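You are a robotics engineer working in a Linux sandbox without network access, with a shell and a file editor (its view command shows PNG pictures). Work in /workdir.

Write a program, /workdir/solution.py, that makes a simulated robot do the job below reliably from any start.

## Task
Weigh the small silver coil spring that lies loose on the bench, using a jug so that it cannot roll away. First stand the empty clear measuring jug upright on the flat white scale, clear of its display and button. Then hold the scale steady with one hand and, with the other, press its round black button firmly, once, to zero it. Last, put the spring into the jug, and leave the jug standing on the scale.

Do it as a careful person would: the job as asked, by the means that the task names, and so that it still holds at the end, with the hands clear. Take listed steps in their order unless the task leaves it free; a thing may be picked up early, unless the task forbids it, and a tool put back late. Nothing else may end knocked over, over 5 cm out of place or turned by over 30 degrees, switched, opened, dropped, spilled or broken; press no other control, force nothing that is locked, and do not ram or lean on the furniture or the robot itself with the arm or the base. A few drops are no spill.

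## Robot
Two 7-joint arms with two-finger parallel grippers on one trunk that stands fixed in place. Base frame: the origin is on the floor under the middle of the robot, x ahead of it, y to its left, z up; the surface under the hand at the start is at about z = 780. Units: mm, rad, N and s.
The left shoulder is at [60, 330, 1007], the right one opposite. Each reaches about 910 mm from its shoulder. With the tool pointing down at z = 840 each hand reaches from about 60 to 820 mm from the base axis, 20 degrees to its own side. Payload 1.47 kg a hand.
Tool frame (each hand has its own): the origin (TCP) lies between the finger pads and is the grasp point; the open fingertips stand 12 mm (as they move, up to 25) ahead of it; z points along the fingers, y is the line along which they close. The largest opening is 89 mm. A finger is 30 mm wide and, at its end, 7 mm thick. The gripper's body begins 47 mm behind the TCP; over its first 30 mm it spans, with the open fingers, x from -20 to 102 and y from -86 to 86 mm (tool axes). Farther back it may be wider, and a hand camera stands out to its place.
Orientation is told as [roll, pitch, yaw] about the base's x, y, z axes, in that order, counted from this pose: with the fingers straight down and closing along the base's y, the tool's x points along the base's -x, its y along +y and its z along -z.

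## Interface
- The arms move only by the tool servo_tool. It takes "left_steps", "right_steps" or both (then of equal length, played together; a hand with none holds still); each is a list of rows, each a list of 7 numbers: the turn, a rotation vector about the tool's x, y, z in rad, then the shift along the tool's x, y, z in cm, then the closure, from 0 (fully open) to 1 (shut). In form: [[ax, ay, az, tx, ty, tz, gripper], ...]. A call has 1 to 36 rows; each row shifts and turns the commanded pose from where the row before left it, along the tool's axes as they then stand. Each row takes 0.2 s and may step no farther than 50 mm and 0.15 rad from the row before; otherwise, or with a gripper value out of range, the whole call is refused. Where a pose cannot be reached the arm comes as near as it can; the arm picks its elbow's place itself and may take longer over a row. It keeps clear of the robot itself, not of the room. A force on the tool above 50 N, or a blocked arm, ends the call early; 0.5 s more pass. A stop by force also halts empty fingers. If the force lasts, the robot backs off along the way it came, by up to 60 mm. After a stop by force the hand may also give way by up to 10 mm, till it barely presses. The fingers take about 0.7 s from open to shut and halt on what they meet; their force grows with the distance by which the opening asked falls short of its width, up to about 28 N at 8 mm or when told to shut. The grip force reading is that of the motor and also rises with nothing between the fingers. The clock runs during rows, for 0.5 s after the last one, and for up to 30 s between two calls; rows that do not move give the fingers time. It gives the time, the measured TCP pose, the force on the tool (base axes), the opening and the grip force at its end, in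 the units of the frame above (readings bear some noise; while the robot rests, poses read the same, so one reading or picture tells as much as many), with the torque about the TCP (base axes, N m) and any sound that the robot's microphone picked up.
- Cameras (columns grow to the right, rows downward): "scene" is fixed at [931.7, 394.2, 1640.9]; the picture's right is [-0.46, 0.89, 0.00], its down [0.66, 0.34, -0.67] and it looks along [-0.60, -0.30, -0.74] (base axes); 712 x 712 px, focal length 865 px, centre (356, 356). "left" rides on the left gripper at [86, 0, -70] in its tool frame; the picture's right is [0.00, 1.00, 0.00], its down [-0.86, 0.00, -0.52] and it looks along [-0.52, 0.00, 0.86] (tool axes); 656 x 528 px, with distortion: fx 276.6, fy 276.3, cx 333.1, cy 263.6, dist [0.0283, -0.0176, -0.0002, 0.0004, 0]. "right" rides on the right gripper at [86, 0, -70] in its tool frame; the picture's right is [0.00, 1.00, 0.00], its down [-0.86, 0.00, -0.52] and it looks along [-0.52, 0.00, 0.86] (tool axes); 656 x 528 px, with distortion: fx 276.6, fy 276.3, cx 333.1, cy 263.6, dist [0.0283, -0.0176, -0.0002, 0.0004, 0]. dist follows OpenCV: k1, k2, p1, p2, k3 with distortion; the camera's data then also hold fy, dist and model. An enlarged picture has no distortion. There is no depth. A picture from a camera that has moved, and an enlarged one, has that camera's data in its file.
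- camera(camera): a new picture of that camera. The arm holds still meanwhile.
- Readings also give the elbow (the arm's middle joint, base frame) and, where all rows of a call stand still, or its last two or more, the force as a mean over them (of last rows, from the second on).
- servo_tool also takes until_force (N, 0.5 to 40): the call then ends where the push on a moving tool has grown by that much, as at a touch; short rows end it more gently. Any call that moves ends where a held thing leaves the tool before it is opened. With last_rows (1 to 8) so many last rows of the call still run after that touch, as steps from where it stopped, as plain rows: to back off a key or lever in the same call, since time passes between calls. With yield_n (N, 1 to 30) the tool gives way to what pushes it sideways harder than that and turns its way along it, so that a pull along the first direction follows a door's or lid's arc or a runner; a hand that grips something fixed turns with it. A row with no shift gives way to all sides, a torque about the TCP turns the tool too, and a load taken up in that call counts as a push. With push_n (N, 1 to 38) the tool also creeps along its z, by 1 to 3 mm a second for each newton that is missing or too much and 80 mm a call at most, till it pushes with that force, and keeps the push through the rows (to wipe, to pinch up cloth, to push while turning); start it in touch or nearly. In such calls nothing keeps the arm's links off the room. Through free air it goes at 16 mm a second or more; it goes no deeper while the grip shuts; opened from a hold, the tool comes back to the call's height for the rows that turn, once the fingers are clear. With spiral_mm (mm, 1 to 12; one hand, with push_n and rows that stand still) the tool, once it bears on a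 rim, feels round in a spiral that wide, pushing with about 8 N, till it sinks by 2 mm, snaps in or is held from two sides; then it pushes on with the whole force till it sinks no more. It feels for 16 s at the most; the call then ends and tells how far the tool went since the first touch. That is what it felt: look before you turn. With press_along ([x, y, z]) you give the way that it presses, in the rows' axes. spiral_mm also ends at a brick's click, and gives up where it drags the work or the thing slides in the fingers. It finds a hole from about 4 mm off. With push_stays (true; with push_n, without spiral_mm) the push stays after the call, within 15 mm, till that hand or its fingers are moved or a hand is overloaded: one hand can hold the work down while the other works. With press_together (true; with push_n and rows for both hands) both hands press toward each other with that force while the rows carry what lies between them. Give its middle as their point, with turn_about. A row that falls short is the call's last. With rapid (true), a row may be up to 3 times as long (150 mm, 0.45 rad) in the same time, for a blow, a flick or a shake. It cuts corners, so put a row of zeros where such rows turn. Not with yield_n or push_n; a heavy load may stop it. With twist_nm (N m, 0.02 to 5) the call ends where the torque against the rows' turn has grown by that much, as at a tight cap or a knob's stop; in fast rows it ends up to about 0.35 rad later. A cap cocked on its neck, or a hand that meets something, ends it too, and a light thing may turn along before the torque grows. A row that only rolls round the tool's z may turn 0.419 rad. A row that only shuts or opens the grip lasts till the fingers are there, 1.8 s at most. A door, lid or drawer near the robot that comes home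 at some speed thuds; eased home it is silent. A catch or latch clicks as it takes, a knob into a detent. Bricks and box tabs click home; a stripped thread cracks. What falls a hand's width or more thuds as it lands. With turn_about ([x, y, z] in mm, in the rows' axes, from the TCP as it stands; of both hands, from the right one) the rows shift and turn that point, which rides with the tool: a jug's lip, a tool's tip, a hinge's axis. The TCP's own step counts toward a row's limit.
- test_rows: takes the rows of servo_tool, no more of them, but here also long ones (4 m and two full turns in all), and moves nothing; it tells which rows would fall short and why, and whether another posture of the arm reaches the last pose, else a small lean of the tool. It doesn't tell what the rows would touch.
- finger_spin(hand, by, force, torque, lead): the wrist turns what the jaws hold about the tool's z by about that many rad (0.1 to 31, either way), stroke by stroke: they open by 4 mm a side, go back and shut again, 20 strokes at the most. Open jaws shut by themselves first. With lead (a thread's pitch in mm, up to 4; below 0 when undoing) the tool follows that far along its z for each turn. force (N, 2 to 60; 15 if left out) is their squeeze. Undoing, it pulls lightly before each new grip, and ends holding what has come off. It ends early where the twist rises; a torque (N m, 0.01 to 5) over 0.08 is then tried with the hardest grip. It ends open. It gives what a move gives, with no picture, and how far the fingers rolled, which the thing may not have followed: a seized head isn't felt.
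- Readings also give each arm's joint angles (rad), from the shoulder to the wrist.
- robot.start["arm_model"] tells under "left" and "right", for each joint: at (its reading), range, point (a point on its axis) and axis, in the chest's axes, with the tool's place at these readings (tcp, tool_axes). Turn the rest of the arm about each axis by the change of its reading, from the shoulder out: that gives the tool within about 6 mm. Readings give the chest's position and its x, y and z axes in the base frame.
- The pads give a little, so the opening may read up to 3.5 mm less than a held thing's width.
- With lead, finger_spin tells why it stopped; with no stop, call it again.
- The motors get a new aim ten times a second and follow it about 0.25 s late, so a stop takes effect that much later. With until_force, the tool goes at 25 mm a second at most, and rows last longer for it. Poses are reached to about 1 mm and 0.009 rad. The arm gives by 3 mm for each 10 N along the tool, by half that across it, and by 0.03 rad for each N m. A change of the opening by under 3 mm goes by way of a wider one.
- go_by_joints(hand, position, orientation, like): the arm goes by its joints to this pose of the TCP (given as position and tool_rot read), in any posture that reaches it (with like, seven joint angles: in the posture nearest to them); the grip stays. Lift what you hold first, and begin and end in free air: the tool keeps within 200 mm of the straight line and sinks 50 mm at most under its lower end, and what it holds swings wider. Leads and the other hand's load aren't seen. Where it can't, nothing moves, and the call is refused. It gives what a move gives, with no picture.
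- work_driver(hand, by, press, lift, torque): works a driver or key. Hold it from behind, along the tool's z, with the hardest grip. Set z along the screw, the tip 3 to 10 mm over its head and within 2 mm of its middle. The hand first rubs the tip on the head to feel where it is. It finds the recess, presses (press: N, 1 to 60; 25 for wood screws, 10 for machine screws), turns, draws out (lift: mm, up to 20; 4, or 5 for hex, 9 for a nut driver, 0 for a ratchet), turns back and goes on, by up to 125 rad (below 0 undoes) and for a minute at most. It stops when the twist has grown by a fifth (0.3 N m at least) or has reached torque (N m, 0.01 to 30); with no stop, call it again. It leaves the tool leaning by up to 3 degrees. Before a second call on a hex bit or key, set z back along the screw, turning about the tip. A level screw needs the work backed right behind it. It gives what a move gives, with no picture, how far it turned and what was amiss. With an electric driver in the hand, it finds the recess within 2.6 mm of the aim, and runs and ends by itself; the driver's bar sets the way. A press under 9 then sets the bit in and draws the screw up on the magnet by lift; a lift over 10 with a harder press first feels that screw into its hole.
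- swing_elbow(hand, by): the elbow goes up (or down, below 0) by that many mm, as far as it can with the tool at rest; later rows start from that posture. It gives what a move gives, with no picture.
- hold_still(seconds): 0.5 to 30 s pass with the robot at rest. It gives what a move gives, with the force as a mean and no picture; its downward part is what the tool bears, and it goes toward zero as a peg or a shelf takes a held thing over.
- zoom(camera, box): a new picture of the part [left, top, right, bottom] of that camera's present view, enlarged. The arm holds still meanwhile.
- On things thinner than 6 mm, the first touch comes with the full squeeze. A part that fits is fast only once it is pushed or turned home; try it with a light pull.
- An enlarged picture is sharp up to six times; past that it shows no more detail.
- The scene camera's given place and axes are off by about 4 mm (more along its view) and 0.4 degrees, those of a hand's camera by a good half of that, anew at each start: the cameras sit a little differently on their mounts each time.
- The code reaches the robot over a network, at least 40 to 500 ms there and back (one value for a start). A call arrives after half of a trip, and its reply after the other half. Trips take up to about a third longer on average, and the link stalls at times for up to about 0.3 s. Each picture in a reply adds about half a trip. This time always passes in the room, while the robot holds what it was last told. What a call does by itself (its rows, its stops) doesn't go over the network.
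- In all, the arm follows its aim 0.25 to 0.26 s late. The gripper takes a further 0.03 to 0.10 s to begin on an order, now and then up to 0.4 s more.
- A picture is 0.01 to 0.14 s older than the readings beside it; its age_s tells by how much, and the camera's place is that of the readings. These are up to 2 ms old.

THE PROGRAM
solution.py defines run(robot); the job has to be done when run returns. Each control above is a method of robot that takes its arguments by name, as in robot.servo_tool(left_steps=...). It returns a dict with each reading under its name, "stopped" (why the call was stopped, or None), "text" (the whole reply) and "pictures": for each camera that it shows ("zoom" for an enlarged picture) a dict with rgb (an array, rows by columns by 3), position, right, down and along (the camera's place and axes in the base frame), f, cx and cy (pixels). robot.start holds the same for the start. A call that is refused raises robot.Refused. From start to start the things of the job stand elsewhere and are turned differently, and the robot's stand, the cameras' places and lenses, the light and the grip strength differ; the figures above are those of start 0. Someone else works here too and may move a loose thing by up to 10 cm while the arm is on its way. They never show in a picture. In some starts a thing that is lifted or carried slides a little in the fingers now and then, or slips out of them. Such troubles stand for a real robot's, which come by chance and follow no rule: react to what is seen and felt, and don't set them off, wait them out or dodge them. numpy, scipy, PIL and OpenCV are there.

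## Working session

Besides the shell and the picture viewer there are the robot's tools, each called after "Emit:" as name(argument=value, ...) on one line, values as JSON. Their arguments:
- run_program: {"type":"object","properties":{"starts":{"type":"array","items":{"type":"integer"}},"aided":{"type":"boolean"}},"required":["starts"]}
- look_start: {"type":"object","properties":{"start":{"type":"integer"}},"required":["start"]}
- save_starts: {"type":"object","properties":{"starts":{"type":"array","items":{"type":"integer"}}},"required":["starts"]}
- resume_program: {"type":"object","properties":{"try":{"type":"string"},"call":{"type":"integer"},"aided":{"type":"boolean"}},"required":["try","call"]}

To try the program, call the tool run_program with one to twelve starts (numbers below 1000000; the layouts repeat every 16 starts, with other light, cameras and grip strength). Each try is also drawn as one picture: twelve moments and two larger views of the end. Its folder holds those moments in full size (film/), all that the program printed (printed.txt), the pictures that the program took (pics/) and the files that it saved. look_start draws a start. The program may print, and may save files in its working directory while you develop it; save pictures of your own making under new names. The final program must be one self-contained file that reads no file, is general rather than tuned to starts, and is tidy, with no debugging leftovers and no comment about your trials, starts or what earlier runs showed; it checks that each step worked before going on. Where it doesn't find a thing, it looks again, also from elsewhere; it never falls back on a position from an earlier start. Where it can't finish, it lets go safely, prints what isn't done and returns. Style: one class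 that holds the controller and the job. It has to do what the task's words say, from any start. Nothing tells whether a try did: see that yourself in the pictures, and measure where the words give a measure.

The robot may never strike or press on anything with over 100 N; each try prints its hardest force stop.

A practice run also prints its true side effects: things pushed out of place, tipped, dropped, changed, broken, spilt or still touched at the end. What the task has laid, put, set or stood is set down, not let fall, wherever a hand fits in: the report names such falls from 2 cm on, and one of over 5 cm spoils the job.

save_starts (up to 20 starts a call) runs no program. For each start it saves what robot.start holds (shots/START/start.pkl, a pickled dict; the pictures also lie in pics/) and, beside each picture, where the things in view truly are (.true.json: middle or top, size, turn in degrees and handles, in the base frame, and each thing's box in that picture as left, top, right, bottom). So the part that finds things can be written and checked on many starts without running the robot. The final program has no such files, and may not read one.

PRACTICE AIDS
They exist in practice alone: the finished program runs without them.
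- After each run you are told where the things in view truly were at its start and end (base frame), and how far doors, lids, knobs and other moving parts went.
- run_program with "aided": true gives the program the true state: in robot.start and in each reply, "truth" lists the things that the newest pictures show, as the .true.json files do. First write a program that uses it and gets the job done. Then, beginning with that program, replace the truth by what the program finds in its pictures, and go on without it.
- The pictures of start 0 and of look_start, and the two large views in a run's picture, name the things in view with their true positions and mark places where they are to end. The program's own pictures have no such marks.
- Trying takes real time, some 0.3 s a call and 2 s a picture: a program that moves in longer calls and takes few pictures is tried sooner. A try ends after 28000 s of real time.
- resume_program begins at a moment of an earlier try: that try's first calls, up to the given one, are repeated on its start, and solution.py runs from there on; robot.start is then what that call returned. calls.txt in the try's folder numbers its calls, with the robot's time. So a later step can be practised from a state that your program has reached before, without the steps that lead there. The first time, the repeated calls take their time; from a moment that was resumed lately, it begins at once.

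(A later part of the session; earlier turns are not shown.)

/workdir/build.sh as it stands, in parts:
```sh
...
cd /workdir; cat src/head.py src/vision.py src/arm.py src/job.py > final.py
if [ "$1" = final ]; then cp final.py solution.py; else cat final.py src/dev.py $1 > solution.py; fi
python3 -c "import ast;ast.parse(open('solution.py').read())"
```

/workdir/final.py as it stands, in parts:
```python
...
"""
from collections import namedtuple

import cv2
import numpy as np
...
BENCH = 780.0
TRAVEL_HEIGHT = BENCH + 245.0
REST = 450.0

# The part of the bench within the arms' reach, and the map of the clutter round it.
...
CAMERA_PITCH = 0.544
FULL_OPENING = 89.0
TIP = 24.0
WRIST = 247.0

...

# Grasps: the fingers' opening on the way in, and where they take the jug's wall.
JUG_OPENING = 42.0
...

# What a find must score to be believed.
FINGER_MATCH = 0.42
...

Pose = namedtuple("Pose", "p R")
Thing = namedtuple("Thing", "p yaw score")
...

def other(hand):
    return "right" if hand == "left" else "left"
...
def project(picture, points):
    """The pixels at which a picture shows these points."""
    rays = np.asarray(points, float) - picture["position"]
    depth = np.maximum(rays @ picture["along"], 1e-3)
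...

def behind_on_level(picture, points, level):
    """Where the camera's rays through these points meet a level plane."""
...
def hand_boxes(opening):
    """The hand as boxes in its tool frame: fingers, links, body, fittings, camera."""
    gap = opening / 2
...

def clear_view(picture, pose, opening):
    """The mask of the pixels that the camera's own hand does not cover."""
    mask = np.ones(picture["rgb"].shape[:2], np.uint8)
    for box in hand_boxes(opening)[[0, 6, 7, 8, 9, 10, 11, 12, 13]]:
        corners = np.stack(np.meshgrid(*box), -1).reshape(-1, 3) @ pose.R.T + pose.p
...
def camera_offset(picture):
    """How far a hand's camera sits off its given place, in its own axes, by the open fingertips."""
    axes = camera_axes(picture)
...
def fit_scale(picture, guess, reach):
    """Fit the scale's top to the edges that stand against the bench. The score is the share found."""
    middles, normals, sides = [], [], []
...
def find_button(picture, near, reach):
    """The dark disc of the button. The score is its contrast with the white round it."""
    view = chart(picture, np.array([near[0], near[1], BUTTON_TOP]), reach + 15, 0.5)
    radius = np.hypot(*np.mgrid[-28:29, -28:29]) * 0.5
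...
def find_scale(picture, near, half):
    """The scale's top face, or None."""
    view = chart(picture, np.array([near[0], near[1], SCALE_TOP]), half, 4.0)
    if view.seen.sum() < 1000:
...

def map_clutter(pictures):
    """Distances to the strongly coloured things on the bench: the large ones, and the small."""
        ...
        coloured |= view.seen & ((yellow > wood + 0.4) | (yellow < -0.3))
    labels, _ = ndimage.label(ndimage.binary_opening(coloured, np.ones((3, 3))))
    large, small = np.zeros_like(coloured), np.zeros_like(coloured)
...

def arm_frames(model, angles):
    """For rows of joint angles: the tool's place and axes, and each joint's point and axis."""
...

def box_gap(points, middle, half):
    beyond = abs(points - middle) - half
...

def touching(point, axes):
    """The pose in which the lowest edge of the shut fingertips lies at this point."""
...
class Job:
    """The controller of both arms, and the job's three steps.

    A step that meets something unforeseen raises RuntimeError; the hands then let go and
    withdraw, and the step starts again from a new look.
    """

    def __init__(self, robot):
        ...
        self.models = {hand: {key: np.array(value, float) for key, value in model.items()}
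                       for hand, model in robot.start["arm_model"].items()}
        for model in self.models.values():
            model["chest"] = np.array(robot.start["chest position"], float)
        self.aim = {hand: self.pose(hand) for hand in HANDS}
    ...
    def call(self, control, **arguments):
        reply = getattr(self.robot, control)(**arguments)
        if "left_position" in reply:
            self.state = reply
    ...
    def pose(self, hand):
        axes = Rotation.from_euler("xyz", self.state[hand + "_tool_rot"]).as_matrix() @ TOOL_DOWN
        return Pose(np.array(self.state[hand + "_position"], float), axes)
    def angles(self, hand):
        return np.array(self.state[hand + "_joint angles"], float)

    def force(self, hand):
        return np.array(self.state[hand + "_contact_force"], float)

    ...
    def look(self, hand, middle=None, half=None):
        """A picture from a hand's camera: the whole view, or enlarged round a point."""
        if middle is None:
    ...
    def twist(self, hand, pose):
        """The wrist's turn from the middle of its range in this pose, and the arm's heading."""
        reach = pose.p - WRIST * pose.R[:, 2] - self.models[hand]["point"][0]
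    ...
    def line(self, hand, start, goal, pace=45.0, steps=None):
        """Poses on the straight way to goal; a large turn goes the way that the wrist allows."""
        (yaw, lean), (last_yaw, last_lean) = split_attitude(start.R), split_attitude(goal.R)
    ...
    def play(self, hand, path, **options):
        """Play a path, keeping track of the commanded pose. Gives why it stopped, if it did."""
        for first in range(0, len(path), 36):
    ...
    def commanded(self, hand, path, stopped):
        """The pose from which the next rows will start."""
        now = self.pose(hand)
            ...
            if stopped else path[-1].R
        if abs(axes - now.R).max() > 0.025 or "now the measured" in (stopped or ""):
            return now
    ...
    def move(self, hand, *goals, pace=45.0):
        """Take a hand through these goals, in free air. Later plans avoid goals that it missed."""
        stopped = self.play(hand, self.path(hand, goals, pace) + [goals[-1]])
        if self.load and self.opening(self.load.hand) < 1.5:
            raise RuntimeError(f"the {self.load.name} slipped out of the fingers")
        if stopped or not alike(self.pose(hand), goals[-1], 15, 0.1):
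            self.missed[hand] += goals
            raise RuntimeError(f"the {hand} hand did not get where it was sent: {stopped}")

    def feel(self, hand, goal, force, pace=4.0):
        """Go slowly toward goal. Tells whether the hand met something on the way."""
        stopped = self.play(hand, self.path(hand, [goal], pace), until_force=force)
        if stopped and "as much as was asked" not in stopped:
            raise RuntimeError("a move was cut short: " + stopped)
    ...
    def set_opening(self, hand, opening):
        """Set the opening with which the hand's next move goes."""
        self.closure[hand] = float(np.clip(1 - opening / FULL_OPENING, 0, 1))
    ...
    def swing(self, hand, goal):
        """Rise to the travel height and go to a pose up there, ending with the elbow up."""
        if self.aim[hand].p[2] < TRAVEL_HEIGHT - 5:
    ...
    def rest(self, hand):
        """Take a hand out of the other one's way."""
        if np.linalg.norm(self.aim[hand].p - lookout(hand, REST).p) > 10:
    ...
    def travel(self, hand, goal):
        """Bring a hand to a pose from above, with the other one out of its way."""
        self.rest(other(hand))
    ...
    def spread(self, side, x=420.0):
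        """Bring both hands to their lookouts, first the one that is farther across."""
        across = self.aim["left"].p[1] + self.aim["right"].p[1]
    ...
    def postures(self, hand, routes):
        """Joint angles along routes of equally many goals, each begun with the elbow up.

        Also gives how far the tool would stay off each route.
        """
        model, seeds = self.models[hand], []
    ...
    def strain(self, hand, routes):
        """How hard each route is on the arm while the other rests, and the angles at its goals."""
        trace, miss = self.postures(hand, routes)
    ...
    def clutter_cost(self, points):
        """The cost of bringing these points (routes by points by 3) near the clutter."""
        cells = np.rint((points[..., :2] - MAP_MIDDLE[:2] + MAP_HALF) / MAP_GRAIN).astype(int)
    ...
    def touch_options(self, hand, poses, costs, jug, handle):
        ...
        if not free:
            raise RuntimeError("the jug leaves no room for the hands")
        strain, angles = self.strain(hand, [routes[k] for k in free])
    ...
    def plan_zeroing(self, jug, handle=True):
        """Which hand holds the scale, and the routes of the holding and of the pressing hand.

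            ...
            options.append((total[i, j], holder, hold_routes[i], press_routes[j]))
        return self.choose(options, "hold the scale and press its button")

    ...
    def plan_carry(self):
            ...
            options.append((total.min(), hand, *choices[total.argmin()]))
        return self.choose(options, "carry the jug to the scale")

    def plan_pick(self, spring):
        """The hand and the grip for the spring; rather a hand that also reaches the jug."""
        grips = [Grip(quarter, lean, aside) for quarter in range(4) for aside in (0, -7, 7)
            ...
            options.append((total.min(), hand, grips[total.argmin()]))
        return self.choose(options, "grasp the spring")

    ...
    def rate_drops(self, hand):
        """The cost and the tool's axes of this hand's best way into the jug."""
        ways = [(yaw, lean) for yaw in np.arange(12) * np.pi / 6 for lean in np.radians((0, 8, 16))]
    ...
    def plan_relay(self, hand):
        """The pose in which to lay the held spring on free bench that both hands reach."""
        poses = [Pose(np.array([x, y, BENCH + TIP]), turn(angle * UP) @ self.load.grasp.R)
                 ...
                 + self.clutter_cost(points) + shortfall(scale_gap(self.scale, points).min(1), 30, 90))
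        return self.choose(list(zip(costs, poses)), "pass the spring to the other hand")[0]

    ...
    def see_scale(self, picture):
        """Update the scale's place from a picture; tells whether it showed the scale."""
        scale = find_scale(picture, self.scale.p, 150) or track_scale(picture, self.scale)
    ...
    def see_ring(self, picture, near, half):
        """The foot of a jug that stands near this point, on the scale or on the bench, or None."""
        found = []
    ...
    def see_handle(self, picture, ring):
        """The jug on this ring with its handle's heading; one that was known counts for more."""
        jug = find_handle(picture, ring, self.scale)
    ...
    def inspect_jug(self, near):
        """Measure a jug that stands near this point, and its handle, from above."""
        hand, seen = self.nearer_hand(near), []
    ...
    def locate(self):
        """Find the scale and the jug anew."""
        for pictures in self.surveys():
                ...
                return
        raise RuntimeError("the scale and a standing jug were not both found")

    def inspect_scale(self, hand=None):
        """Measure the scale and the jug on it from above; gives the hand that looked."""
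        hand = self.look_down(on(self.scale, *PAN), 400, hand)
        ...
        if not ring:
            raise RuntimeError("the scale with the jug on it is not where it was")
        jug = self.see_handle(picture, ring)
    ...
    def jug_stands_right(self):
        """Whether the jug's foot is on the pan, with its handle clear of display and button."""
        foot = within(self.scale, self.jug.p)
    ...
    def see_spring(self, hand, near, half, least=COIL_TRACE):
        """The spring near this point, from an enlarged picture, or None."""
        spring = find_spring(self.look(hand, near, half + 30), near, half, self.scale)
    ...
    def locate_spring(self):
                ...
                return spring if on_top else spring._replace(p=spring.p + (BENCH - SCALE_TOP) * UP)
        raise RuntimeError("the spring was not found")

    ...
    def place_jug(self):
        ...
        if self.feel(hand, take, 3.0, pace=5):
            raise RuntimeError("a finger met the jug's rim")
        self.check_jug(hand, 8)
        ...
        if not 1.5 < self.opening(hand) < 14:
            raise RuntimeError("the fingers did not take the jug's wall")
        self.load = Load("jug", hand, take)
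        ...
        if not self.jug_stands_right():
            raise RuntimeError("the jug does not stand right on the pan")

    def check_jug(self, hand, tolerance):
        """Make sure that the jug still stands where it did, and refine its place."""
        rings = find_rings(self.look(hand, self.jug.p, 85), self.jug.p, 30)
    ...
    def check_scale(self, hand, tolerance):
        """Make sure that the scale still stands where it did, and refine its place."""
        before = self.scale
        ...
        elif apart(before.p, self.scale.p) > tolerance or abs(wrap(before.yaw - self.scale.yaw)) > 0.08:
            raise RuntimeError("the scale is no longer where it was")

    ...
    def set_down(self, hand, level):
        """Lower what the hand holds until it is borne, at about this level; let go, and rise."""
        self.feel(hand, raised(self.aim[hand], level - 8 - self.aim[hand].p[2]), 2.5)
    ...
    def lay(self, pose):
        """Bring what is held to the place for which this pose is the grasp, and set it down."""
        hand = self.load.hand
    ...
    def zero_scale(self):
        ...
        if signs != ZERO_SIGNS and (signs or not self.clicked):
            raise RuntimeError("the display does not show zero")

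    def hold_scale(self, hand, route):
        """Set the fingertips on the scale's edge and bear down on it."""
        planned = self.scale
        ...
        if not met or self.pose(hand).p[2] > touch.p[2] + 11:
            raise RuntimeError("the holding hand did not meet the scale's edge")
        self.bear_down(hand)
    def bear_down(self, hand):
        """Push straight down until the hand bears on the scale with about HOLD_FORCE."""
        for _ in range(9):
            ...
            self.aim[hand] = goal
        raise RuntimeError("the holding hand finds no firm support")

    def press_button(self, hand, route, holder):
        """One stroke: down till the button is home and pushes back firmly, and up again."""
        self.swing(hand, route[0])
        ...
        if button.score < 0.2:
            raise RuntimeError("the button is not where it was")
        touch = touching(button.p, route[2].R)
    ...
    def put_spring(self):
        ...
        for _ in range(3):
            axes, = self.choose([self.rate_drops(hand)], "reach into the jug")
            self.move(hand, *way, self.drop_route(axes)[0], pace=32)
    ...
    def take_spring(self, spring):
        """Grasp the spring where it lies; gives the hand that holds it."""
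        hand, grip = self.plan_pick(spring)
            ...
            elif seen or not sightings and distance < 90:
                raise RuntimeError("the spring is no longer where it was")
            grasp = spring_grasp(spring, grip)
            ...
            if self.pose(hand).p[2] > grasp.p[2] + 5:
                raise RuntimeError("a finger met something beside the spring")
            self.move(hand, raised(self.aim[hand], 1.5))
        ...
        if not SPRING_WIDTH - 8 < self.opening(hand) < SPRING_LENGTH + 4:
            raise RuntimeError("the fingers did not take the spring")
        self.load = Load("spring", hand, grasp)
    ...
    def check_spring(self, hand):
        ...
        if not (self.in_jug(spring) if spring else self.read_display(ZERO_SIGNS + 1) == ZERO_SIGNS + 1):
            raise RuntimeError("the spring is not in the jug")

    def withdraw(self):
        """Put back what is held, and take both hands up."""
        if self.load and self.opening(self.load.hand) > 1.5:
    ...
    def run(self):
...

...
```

Emit:
run_program(starts=[1009,2002,3003,4004,5006,6007])

```text
start 1009: the program ran to its end; ended at 142 s after 92 calls; force stops 0; side effects: none; picture: runs/020_start1009/film.png
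truly, at the start (base frame, mm): measuring jug middle [432.0, 341.0, 852.0], turned 17.0 degrees; parts scale pan top [506.0, 68.0, 798.0], turned -161.0 degrees; parts scale middle [500.0, 85.0, 789.0], turned -161.0 degrees; parts scale tare button middle [420.0, 149.0, 799.0], slid to -0.0 (shut 0.0, open 2.0); coil spring middle [595.0, -290.0, 791.0], turned -144.0 degrees; thread tape spool middle [500.0, -225.0, 787.0], turned -90.0 degrees
truly, at the end (base frame, mm): measuring jug middle [521.0, 67.0, 870.0], turned 4.0 degrees; parts scale pan top [506.0, 68.0, 798.0], turned -161.0 degrees; parts scale middle [500.0, 85.0, 789.0], turned -161.0 degrees; parts scale tare button middle [420.0, 149.0, 799.0], slid to -0.0 (shut 0.0, open 2.0); coil spring middle [506.0, 64.0, 813.0], turned -86.0 degrees; thread tape spool middle [500.0, -225.0, 787.0], turned -90.0 degrees
truly, parts that move: parts scale tare button slides from 0 (shut) to 2 (open) mm: -0 at the start, -0 to -0 on the way, -0 at the end; inner red case latch turns from 0 (shut) to 110 (open) degrees: 0 at the start, 0 to 0 on the way, 0 at the end; carton end flap turns from -70 (shut) to 40 (open) degrees: -0.1 at the start, -0.1 to -0.1 on the way, -0.1 at the end; carton bottom flap turns from -100 (shut) to 30 (open) degrees: 0.1 at the start, 0.1 to 0.1 on the way, 0.1 at the end; carton top flap turns from -60 (shut) to 65 (open) degrees: 0 at the start, 0 to 0 on the way, 0 at the end; bit case latch turns from 0 (shut) to 100 (open) degrees: -0 at the start, -0 to -0 on the way, -0 at the end; bit case lid turns from 0 (shut) to 100 (open) degrees: -0 at the start, -0 to -0 on the way, -0 at the end
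Done.

start 2002: the program ran to its end; ended at 175 s after 91 calls; force stops 0; side effects: none; picture: runs/020_start2002/film.png
truly, at the start (base frame, mm): measuring jug middle [600.0, 339.0, 852.0], turned 106.0 degrees; parts scale pan top [505.0, 74.0, 798.0], turned 52.0 degrees; parts scale middle [519.0, 63.0, 789.0], turned 52.0 degrees; parts scale tare button middle [621.0, 53.0, 799.0], slid to -0.0 (shut 0.0, open 2.0); coil spring middle [635.0, -329.0, 791.0], turned 164.0 degrees
truly, at the end (base frame, mm): measuring jug middle [512.0, 85.0, 870.0], turned 66.0 degrees; parts scale pan top [505.0, 74.0, 798.0], turned 52.0 degrees; parts scale middle [519.0, 63.0, 789.0], turned 52.0 degrees; parts scale tare button middle [621.0, 53.0, 799.0], slid to -0.0 (shut 0.0, open 2.0); coil spring middle [509.0, 49.0, 813.0], turned 171.0 degrees; thread tape spool middle [550.0, -245.0, 787.0], turned -90.0 degrees
truly, parts that move: parts scale tare button slides from 0 (shut) to 2 (open) mm: -0 at the start, -0 to -0 on the way, -0 at the end; inner red case latch turns from 0 (shut) to 110 (open) degrees: 0 at the start, 0 to 0 on the way, 0 at the end; outer red case latch turns from 0 (shut) to 110 (open) degrees: 0 at the start, 0 to 0 on the way, 0 at the end; red case lid turns from 0 (shut) to 100 (open) degrees: -0 at the start, -0 to -0 on the way, -0 at the end; carton end flap turns from -70 (shut) to 40 (open) degrees: -0.1 at the start, -0.1 to -0.1 on the way, -0.1 at the end; carton bottom flap turns from -100 (shut) to 30 (open) degrees: 0.1 at the start, 0.1 to 0.1 on the way, 0.1 at the end; carton top flap turns from -60 (shut) to 65 (open) degrees: 0 at the start, 0 to 0 on the way, 0 at the end;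 bit case latch turns from 0 (shut) to 100 (open) degrees: -0 at the start, -0 to -0 on the way, -0 at the end
Done.

start 3003: the program ran to its end; ended at 144 s after 87 calls; force stops 0; side effects: none; picture: runs/020_start3003/film.png
truly, at the start (base frame, mm): measuring jug middle [495.0, 372.0, 852.0], turned 50.0 degrees; parts scale pan top [568.0, 16.0, 798.0], turned -117.0 degrees; parts scale middle [552.0, 24.0, 789.0], turned -117.0 degrees; parts scale tare button middle [450.0, 13.0, 799.0], slid to -0.0 (shut 0.0, open 2.0); coil spring middle [602.0, -246.0, 791.0], turned -102.0 degrees; thread tape spool middle [500.0, -198.0, 787.0], turned -90.0 degrees
truly, at the end (base frame, mm): measuring jug middle [579.0, 25.0, 870.0], turned 48.0 degrees; parts scale pan top [568.0, 16.0, 798.0], turned -116.0 degrees; parts scale middle [552.0, 24.0, 789.0], turned -116.0 degrees; parts scale tare button middle [450.0, 13.0, 799.0], slid to -0.0 (shut 0.0, open 2.0); coil spring middle [601.0, 20.0, 813.0], turned -93.0 degrees; thread tape spool middle [500.0, -198.0, 787.0], turned -90.0 degrees
truly, parts that move: parts scale tare button slides from 0 (shut) to 2 (open) mm: -0 at the start, -0 to -0 on the way, -0 at the end; inner red case latch turns from 0 (shut) to 110 (open) degrees: 0 at the start, 0 to 0 on the way, 0 at the end; outer red case latch turns from 0 (shut) to 110 (open) degrees: 0 at the start, 0 to 0 on the way, 0 at the end; red case lid turns from 0 (shut) to 100 (open) degrees: -0 at the start, -0 to -0 on the way, -0 at the end; bit case latch turns from 0 (shut) to 100 (open) degrees: -0 at the start, -0 to -0 on the way, -0 at the end; bit case lid turns from 0 (shut) to 100 (open) degrees: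 -0 at the start, -0 to -0 on the way, -0 at the end
Done.

start 4004: the program ran to its end; ended at 147 s after 86 calls; force stops 0; side effects: none; picture: runs/020_start4004/film.png
truly, at the start (base frame, mm): measuring jug middle [532.0, 490.0, 852.0], turned 17.0 degrees; parts scale pan top [492.0, 116.0, 798.0], turned -80.0 degrees; parts scale middle [474.0, 113.0, 789.0], turned -80.0 degrees; parts scale tare button middle [399.0, 44.0, 799.0], slid to -0.0 (shut 0.0, open 2.0); coil spring middle [420.0, -59.0, 791.0], turned -129.0 degrees; thread tape spool middle [500.0, -228.0, 787.0], turned -90.0 degrees
truly, at the end (base frame, mm): measuring jug middle [505.0, 108.0, 870.0], turned -22.0 degrees; parts scale pan top [492.0, 116.0, 798.0], turned -80.0 degrees; parts scale middle [474.0, 113.0, 789.0], turned -80.0 degrees; parts scale tare button middle [399.0, 44.0, 799.0], slid to -0.0 (shut 0.0, open 2.0); coil spring middle [495.0, 115.0, 813.0], turned -117.0 degrees; thread tape spool middle [500.0, -228.0, 787.0], turned -90.0 degrees
truly, parts that move: parts scale tare button slides from 0 (shut) to 2 (open) mm: -0 at the start, -0 to -0 on the way, -0 at the end; inner red case latch turns from 0 (shut) to 110 (open) degrees: 0 at the start, 0 to 0 on the way, 0 at the end; outer red case latch turns from 0 (shut) to 110 (open) degrees: 0 at the start, 0 to 0 on the way, 0 at the end; red case lid turns from 0 (shut) to 100 (open) degrees: -0 at the start, -0 to -0 on the way, -0 at the end
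Done.

start 5006: the program ran to its end; ended at 207 s after 108 calls; force stops 0; side effects: none; picture: runs/020_start5006/film.png
truly, at the start (base frame, mm): measuring jug middle [607.0, 515.0, 852.0], turned 93.0 degrees; parts scale pan top [553.0, -18.0, 798.0], turned 104.0 degrees; parts scale middle [570.0, -14.0, 789.0], turned 104.0 degrees; parts scale tare button middle [640.0, 60.0, 799.0], slid to -0.0 (shut 0.0, open 2.0); coil spring middle [392.0, 25.0, 791.0], turned 129.0 degrees
truly, at the end (base frame, mm): measuring jug middle [550.0, -7.0, 870.0], turned 106.0 degrees; parts scale pan top [553.0, -18.0, 798.0], turned 104.0 degrees; parts scale middle [570.0, -14.0, 789.0], turned 104.0 degrees; parts scale tare button middle [640.0, 60.0, 799.0], slid to -0.0 (shut 0.0, open 2.0); coil spring middle [567.0, -32.0, 813.0], turned 154.0 degrees; thread tape spool middle [500.0, -261.0, 787.0], turned -90.0 degrees
truly, parts that move: parts scale tare button slides from 0 (shut) to 2 (open) mm: -0 at the start, -0 to -0 on the way, -0 at the end; inner red case latch turns from 0 (shut) to 110 (open) degrees: 0 at the start, 0 to 0 on the way, 0 at the end; outer red case latch turns from 0 (shut) to 110 (open) degrees: 0 at the start, 0 to 0 on the way, 0 at the end; red case lid turns from 0 (shut) to 100 (open) degrees: -0 at the start, -0 to -0 on the way, -0 at the end; carton end flap turns from -70 (shut) to 40 (open) degrees: -0.1 at the start, -0.1 to -0.1 on the way, -0.1 at the end; carton bottom flap turns from -100 (shut) to 30 (open) degrees: 0.1 at the start, 0.1 to 0.1 on the way, 0.1 at the end
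place_jug: the jug is no longer where it was
Done.

start 6007: the program ran to its end; ended at 142 s after 89 calls; force stops 0; side effects: none; picture: runs/020_start6007/film.png
truly, at the start (base frame, mm): measuring jug middle [492.0, 349.0, 852.0], turned -36.0 degrees; parts scale pan top [468.0, -50.0, 798.0], turned -90.0 degrees; parts scale middle [450.0, -50.0, 789.0], turned -90.0 degrees; parts scale tare button middle [364.0, -105.0, 799.0], slid to -0.0 (shut 0.0, open 2.0); coil spring middle [570.0, -223.0, 791.0], turned -29.0 degrees; inner red case latch middle [742.0, 325.0, 864.0], turned to 0.0 degrees (shut 0.0, open 110.0)
truly, at the end (base frame, mm): measuring jug middle [474.0, -65.0, 870.0], turned -76.0 degrees; parts scale pan top [468.0, -50.0, 798.0], turned -90.0 degrees; parts scale middle [450.0, -50.0, 789.0], turned -90.0 degrees; parts scale tare button middle [364.0, -105.0, 799.0], slid to -0.0 (shut 0.0, open 2.0); coil spring middle [464.0, -50.0, 813.0], turned 7.0 degrees; thread tape spool middle [370.0, -370.0, 787.0], turned -90.0 degrees
truly, parts that move: parts scale tare button slides from 0 (shut) to 2 (open) mm: -0 at the start, -0 to -0 on the way, -0 at the end; inner red case latch turns from 0 (shut) to 110 (open) degrees: 0 at the start, 0 to 0 on the way, 0 at the end; outer red case latch turns from 0 (shut) to 110 (open) degrees: 0 at the start, 0 to 0 on the way, 0 at the end; red case lid turns from 0 (shut) to 100 (open) degrees: -0 at the start, -0 to -0 on the way, -0 at the end; carton end flap turns from -70 (shut) to 40 (open) degrees: -0.1 at the start, -0.1 to -0.1 on the way, -0.1 at the end; carton bottom flap turns from -100 (shut) to 30 (open) degrees: 0.1 at the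 start, 0.1 to 0.1 on the way, 0.1 at the end; bit case latch turns from 0 (shut) to 100 (open) degrees: -0 at the start, -0 to -0 on the way, -0 at the end; bit case lid turns from 0 (shut) to 100 (open) degrees: -0 at the start, -0 to -0 on the way, -0 at the end
Done.
```

```bash
cd /workdir && cp solution.py good_020.py && python3 chk.py 020; grep -h -B3 -A2 "click" runs/020_start1009/log.txt runs/020_start2002/log.txt | grep "^#" | cut -c1-330; echo; sed -n '1,40p' runs/020_start2002/log.txt | grep -v "^   move" | cut -c1-110 | head -24
```

```text
020_start1009 clicks 1 signs ['2'] btn ['s0.95'] spring ['0.48', '0.64', '0.59', '0.60']  cal [0.7 0.7]
020_start2002 clicks 1 signs ['2'] btn ['s1.09'] spring ['-', '0.49', '0.66', '0.52', '0.47'] thud cal [0.9 0.6]
020_start3003 clicks 1 signs ['2'] btn ['s1.14'] spring ['0.65', '0.55', '0.50', '0.61']  cal [0.7 0.5]
020_start4004 clicks 1 signs ['2'] btn ['s1.10'] spring ['0.66', '0.65', '0.36', '0.63']  cal [0.8 0.8]
020_start5006 clicks 1 signs ['2'] btn ['s1.00'] spring ['0.55', '0.60', '0.35', '0.47']  cal [0.8 0.8]
020_start6007 clicks 1 signs ['2'] btn ['s0.89'] spring ['0.67', '0.58', '0.32', '0.56'] thud cal [0.6 0.7]
#50 t77.6 servo_tool  left [419.4, 149.0, 834.6] F[-1.4, 0.2, -0.2] o0.2
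#51 t81.1 servo_tool  left [420.6, 149.1, 838.3] F[-0.8, -0.7, -0.9] o0.2 a touch in row 10; it went on from row 12 heard: click
#52 t83.7 servo_tool  left [392.0, 175.3, 1025.3] F[-0.1, -0.1, -0.4] o0.2
#48 t90.8 servo_tool  right [623.3, 48.1, 833.7] F[0.4, 0.6, -0.9] o0.2
#49 t94.6 servo_tool  right [623.7, 49.4, 838.2] F[0.2, 0.0, 0.4] o0.2 a touch in row 10; it went on from row 12 heard: click
#50 t97.4 servo_tool  right [641.6, -2.7, 1025.4] F[1.2, 0.1, 0.4] o0.2

      camera_offset T([ 3.5 -0.5 -1. ] 0 s0.88)
      camera_offset T([-0.5  0.5  2. ] 0 s0.63)
#1 t4.4 go_by_joints  right [382.8, -260.3, 1155.2] F[0.0, -0.5, 0.6] o89.0 [ 0.3  -0.9   0.01  2.41 -0.17  1.
#2 t5.7 servo_tool  right [382.7, -259.9, 1155.5] F[-1.0, -0.1, -0.6] o89.0
#3 t9.8 go_by_joints  left [382.6, 260.1, 1155.2] F[0.0, 0.0, -0.6] o88.8 [ 0.3  -0.9   0.01  2.4  -0.17  1.12
#4 t11.1 servo_tool  left [382.6, 260.0, 1155.3] F[0.2, 0.4, -0.5] o88.8
#5 tNone camera left
      camera_offset T([ 4. -7. -6.] 0 s0.22)
#6 tNone camera right
      camera_offset T([-0.5 -6.  -2. ] 0 s0.12)
      find_scale T([518.4  65.1 798. ] 52 s1.00)
      find_scale T([521.6  62.7 798. ] 52 s1.00)
      find_rings [T([604. 326. 780.] 0 s0.97)]
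      find_rings [T([597. 323. 798.] 0 s0.50)]
      find_rings [T([607. 326. 780.] 0 s0.53)]
      find_rings [T([600. 306. 798.] 0 s0.45)]
#7 t19.4 go_by_joints  right [382.4, -450.5, 1155.6] F[0.2, -0.5, -1.3] o89.0 [-0.53 -0.82  0.01  2.36  0.29  
#8 t20.7 servo_tool  right [382.5, -450.0, 1155.4] F[-0.5, 0.5, -0.6] o89.0
#9 t22.6 go_by_joints  left [546.8, 325.8, 1075.7] F[-0.2, -0.1, -0.5] o88.8 [ 0.01 -0.36  0.    2.3  -0.01  0
#10 t23.8 servo_tool  left [546.8, 325.8, 1075.8] F[-0.6, 0.4, 0.1] o88.8
#11 tNone zoom left
      find_rings [T([601. 326. 798.] 0 s0.31)]
      find_rings [T([604. 325. 780.] 0 s0.92)]
      find_handle T([604. 325. 780.] 105 s0.06)
```

View /workdir/runs/020_start2002/film.png

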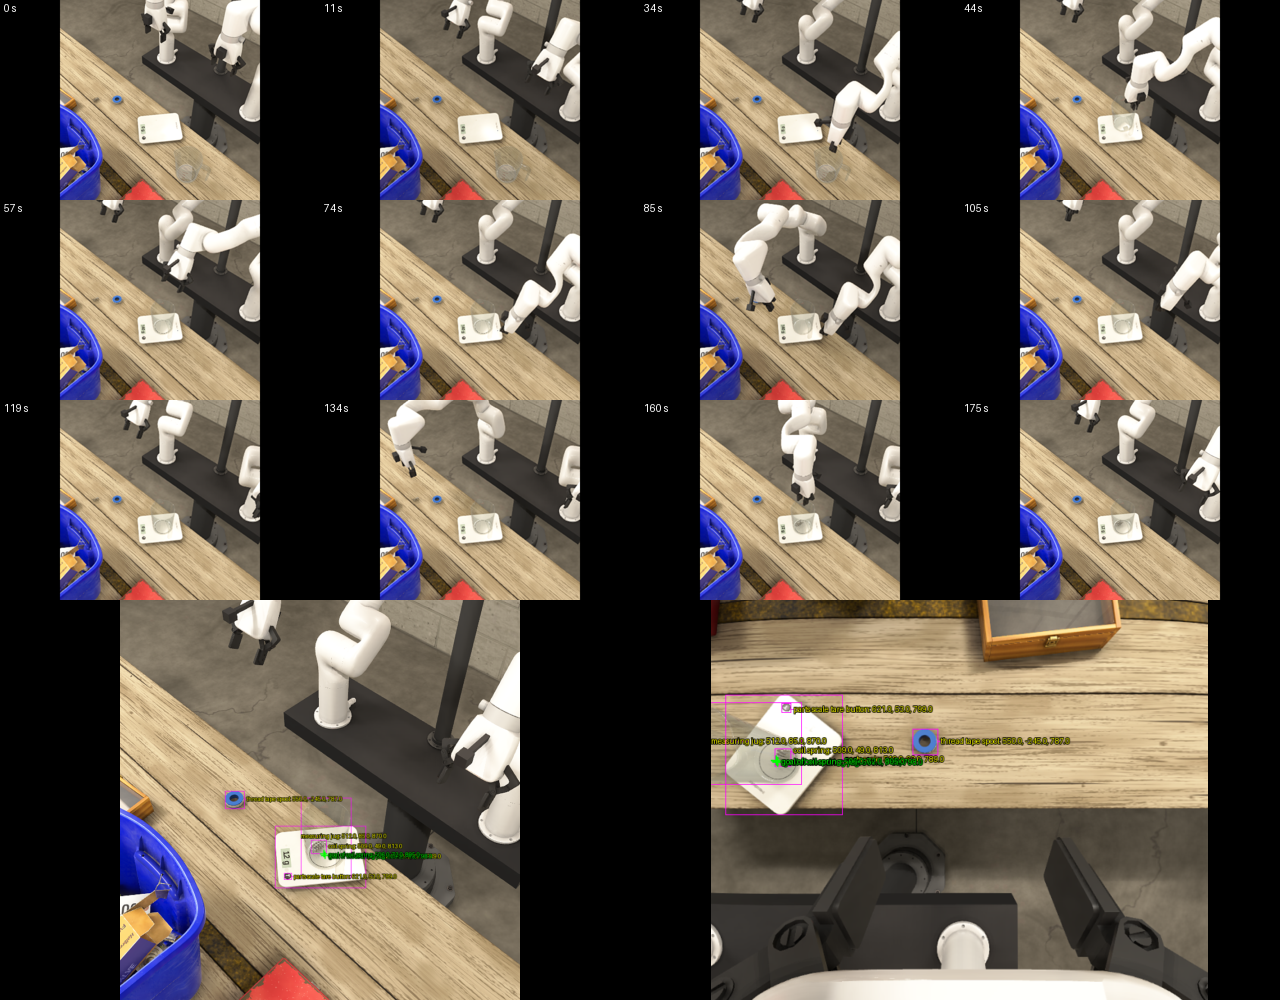

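```bash
cd /workdir && cat > t20.py <<'E'
import re,glob,numpy as np
np.set_printoptions(suppress=True,precision=1,linewidth=200)
rows=[];st=[]
for f in sorted(glob.glob('runs/0[12][06890]_start*/log.txt')):
    O={'left':[],'right':[]};h=None;k=0
    for l in open(f):
        m=re.match(r'#\d+ t\S+ camera (\w+)',l)
        if m:h=m.group(1)
        m=re.match(r' +camera_offset T\(\[(.*?)\] 0 s(\S+)\)',l)
        if m:
            O[h or ('left','right')[k]].append((float(m.group(2)),np.array([float(v) for v in m.group(1).split()])));k+=1
    for h,o in O.items():
        if not o: continue
        st.append((o[0][0],max(x[0] for x in o)))
        b=max(o,key=lambda x:x[0])
        rows+=[(s,np.abs(v-b[1]).max(),np.abs(v-o[0][1]).max(),s>o[0][0]) for s,v in o[1:]]
r=np.array(rows,float);st=np.array(st)
for a,b in((0,.3),(.3,.42),(.42,.5),(.5,.7),(.7,1)):
    m=(r[:,0]>=a)&(r[:,0]<b);print(a,b,m.sum(),np.sort(r[m,2])[::-1][:8])
print('replaced',r[r[:,3]>0][:,[0,2]].tolist());print(np.sort(st[:,0])[:8].tolist(),np.sort(st[:,1])[:8].tolist())
E
python3 t20.py
```

```text
0 0.3 134 [15. 14. 14. 14. 14. 14. 14. 14.]
0.3 0.42 173 [13. 13. 12. 12. 12. 11. 11. 11.]
0.42 0.5 0 []
0.5 0.7 0 []
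0.7 1 12 [1. 0. 0. 0. 0. 0. 0. 0.]
replaced [[0.92, 1.0], [0.91, 0.0], [0.91, 0.0], [0.91, 0.0], [0.91, 0.0], [0.91, 0.0], [0.91, 0.0]]
[0.37, 0.41, 0.5, 0.51, 0.52, 0.54, 0.55, 0.55] [0.37, 0.41, 0.5, 0.51, 0.52, 0.54, 0.55, 0.55]
```

```bash
cd /workdir && cp -r src src_v2 && cat > src/job.py <<'E'


class Job:
    """The controller of both arms, and the job's three steps.

    A step that meets something unforeseen raises RuntimeError; the hands then put back what
    they hold and withdraw, and the step starts again from a new look.
    """

    def __init__(self, robot):
        self.robot = robot
        self.state = robot.start
        self.models = {hand: {key: np.array(value, float) for key, value in model.items()}
                       for hand, model in robot.start["arm_model"].items()}
        for model in self.models.values():
            model["chest"] = np.array(robot.start["chest position"], float)
        self.aim = {hand: self.pose(hand) for hand in HANDS}
        self.closure = dict.fromkeys(HANDS, 0.0)
        self.mounts = {hand: camera_axes(robot.start["pictures"][hand]) @ self.aim[hand].R
                       for hand in HANDS}
        self.offsets = dict.fromkeys(HANDS, np.zeros(3))
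        self.resting = {hand: arm_balls(self.models[hand],
                                        self.postures(hand, [[lookout(hand, REST)]])[0][0])
                        for hand in HANDS}
        self.missed = {hand: [] for hand in HANDS}
        self.load = None
        self.clutter = None
        self.scale = None
        self.jug = None
        self.clicked = False

    # Readings

    def call(self, control, **arguments):
        reply = getattr(self.robot, control)(**arguments)
        if "left_position" in reply:
            self.state = reply
        return reply

    def pose(self, hand):
        axes = Rotation.from_euler("xyz", self.state[hand + "_tool_rot"]).as_matrix() @ TOOL_DOWN
        return Pose(np.array(self.state[hand + "_position"], float), axes)

    def angles(self, hand):
        return np.array(self.state[hand + "_joint angles"], float)

    def force(self, hand):
        return np.array(self.state[hand + "_contact_force"], float)

    def opening(self, hand):
        return float(self.state[hand + "_opening"])

    def look(self, hand, middle=None, half=None):
        """A picture from a hand's camera: the whole view, or enlarged round a point."""
        pose = self.pose(hand)
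        if middle is None:
            picture = self.call("camera", camera=hand)["pictures"][hand]
        else:
            right, down, along = self.mounts[hand] @ pose.R.T
            view = dict(self.robot.start["pictures"][hand], position=pose.p + pose.R @ CAMERA_AT,
                        right=right, down=down, along=along)
            box = zoom_box(view, middle, half)
            picture = self.call("zoom", camera=hand, box=box)["pictures"]["zoom"]
        picture = dict(picture)
        picture["position"] = picture["position"] + self.offsets[hand] @ camera_axes(picture)
        picture["clear"] = clear_view(picture, pose, self.opening(hand))
        return picture

    # Motion

    def twist(self, hand, pose):
        """The wrist's turn from the middle of its range in this pose, and the arm's heading."""
        reach = pose.p - WRIST * pose.R[:, 2] - self.models[hand]["point"][0]
        bearing = np.arctan2(reach[1], reach[0])
        return wrap(split_attitude(pose.R)[0] - bearing - np.pi), bearing

    def line(self, hand, start, goal, pace=45.0, steps=None):
        """Poses on the straight way to goal; a large turn goes the way that the wrist allows."""
        (yaw, lean), (last_yaw, last_lean) = split_attitude(start.R), split_attitude(goal.R)
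        swing = wrap(last_yaw - yaw)
        if abs(swing) > 0.25:
            wanted = sum(self.twist(hand, goal)) - sum(self.twist(hand, start))
            swing = wanted + wrap(swing - wanted)
        if steps is None:
            angle = np.hypot(swing, np.linalg.norm(last_lean - lean))
            steps = int(max(np.linalg.norm(goal.p - start.p) / pace,
                            angle / min(0.135, pace / 200))) + 1
        share = np.arange(1, steps + 1)[:, None] / steps
        attitudes = turn(lean + share * (last_lean - lean)) @ turn((yaw + share * swing) * UP)
        return list(map(Pose, start.p + share * (goal.p - start.p), attitudes @ TOOL_DOWN))

    def path(self, hand, goals, pace=45.0, steps=None, start=None):
        poses = [start or self.aim[hand]]
        for goal in goals:
            poses += self.line(hand, poses[-1], goal, pace, steps)
        return poses[1:]

    def rows(self, hand, path):
        return [[*map(float, Rotation.from_matrix(a.R.T @ b.R).as_rotvec()),
                 *map(float, a.R.T @ (b.p - a.p) / 10), self.closure[hand]]
                for a, b in zip([self.aim[hand]] + path, path)]

    def play(self, hand, path, **options):
        """Play a path, keeping track of the commanded pose. Gives why it stopped, if it did."""
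        for first in range(0, len(path), MOST_ROWS):
            part = path[first:first + MOST_ROWS]
            reply = self.call("servo_tool", **{hand + "_steps": self.rows(hand, part)}, **options)
            self.aim[hand] = self.commanded(hand, part, reply["stopped"])
            if reply["stopped"]:
                return reply["stopped"]
        return None

    def commanded(self, hand, path, stopped):
        """The pose from which the next rows will start."""
        now, axes = self.pose(hand), path[-1].R
        if stopped:
            axes = min((pose.R for pose in [self.aim[hand]] + path),
                       key=lambda passed: abs(passed - now.R).max())
        elif np.linalg.norm(self.force(hand)) > 4:
            return path[-1]
        if abs(axes - now.R).max() > 0.025 or "now the measured" in (stopped or ""):
            return now
        settled = not stopped and np.linalg.norm(now.p - path[-1].p) < 2.5
        return Pose(path[-1].p if settled else now.p, axes)

    def check_load(self):
        if self.load and self.opening(self.load.hand) < EMPTY:
            raise RuntimeError(f"the {self.load.name} slipped out of the fingers")

    def move(self, hand, *goals, pace=45.0):
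        """Take a hand through these goals, in free air. Later plans avoid goals that it missed."""
        stopped = self.play(hand, self.path(hand, goals, pace) + [goals[-1]])
        self.check_load()
        if stopped or not alike(self.pose(hand), goals[-1], 15, 0.1):
            self.missed[hand] += goals
            raise RuntimeError(stopped or f"the {hand} hand did not get where it was sent")

    def feel(self, hand, goal, force, pace=4.0):
        """Go slowly toward goal. Tells whether the hand met something on the way."""
        stopped = self.play(hand, self.path(hand, [goal], pace), until_force=force)
        self.check_load()
        if stopped and "as much as was asked" not in stopped:
            raise RuntimeError(stopped)
        return bool(stopped)

    def set_opening(self, hand, opening):
        """Set the opening with which the hand's next move goes."""
        self.closure[hand] = float(np.clip(1 - opening / FULL_OPENING, 0, 1))

    def grip(self, hand, opening):
        self.set_opening(hand, opening)
        self.call("servo_tool", **{hand + "_steps": [[0.0] * 6 + [self.closure[hand]]]})

    def let_go(self, hand, opening):
        self.grip(hand, opening)
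        self.load = None

    def swing(self, hand, goal):
        """Rise to the travel height and go to a pose up there, ending with the elbow up."""
        if self.aim[hand].p[2] < TRAVEL_HEIGHT - 5:
            self.move(hand, aloft(self.aim[hand]))
        angles = self.postures(hand, [[goal]])[0][0, -1]
        if abs(angles - self.angles(hand)).max() > 0.3:
            turns = Rotation.from_matrix(goal.R @ TOOL_DOWN).as_euler("xyz")
            try:
                stopped = self.call("go_by_joints", hand=hand, position=goal.p.tolist(),
                                    orientation=turns.tolist(), like=angles.tolist())["stopped"]
            except self.robot.Refused:
                stopped = None
            self.aim[hand] = self.commanded(hand, [goal], stopped)
            if stopped:
                raise RuntimeError(stopped)
        self.move(hand, goal)

    def rest(self, hand):
        """Take a hand out of the other one's way."""
        if np.linalg.norm(self.aim[hand].p - lookout(hand, REST).p) > 10:
            self.swing(hand, lookout(hand, REST))

    def travel(self, hand, goal):
        """Bring a hand to a pose from above, with the other one out of its way."""
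        self.rest(other(hand))
        self.swing(hand, aloft(goal))
        if goal.p[2] < TRAVEL_HEIGHT:
            self.move(hand, goal)

    def spread(self, side, x=420.0):
        """Bring both hands to their lookouts, first the one that is farther across."""
        across = self.aim["left"].p[1] + self.aim["right"].p[1]
        for hand in HANDS if across < 0 else HANDS[::-1]:
            self.set_opening(hand, FULL_OPENING)
            self.swing(hand, lookout(hand, side, x))

    def set_down(self, hand, level):
        """Lower what the hand holds until it is borne, at about this level; let go, and rise."""
        self.feel(hand, raised(self.aim[hand], level - 8 - self.aim[hand].p[2]), 2.5)
        self.let_go(hand, max(JUG_OPENING, self.opening(hand) + 16))
        self.move(hand, backed(self.aim[hand], 60), pace=15)

    def lay(self, pose):
        """Bring what is held to the place for which this pose is the grasp, and set it down."""
        hand = self.load.hand
        if self.load.name == "spring":
            self.travel(hand, backed(pose, 90))
        height = min(self.aim[hand].p[2] - pose.p[2], CARRY_HEIGHT)
        self.move(hand, raised(pose, height), pace=20)
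        self.set_down(hand, pose.p[2])

    def withdraw(self):
        """Put back what is held, and take both hands up."""
        if self.load and self.opening(self.load.hand) > EMPTY:
            self.lay(self.load.grasp)
        self.load = None
        for hand in HANDS:
            if self.aim[hand].p[2] < TRAVEL_HEIGHT - 5:
                if self.closure[hand] > 0.9 and self.opening(hand) > EMPTY:
                    self.grip(hand, self.opening(hand) + 20)
                clear = backed(self.aim[hand], min(140, TRAVEL_HEIGHT - self.aim[hand].p[2]))
                self.move(hand, clear, aloft(clear), pace=20)

    # Planning

    def postures(self, hand, routes):
        """Joint angles along routes of equally many goals, each begun with the elbow up.

        Also gives how far the tool would stay off each route.
        """
        model, seeds = self.models[hand], []
        for route in routes:
            twist, bearing = self.twist(hand, route[0])
            seeds.append([bearing * np.sign(model["axis"][0][2]), 0.3, 0.0, 1.4, 0.0, 1.44,
                          np.clip(twist, -3, 3) * np.sign(model["axis"][6][2])])
        starts = map(Pose, *arm_frames(model, np.array(seeds))[:2])
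        paths = [self.path(hand, route, steps=LEG_STEPS, start=start)
                 for route, start in zip(routes, starts)]
        trace, miss = follow(model, seeds, np.array([[pose.p for pose in path] for path in paths]),
                             np.array([[pose.R for pose in path] for path in paths]))
        return trace[:, LEG_STEPS - 1:], miss[:, LEG_STEPS - 1:].max(1)

    def strain(self, hand, routes):
        """How hard each route is on the arm while the other rests, and the angles at its goals."""
        trace, miss = self.postures(hand, routes)
        goals = trace[:, ::LEG_STEPS]
        low, high = self.models[hand]["range"].T
        gap = arm_gap(arm_balls(self.models[hand], goals.reshape(-1, 7)), self.resting[other(hand)])
        missed = [sum(alike(goal, pose, 50, 0.3) for goal in route for pose in self.missed[hand])
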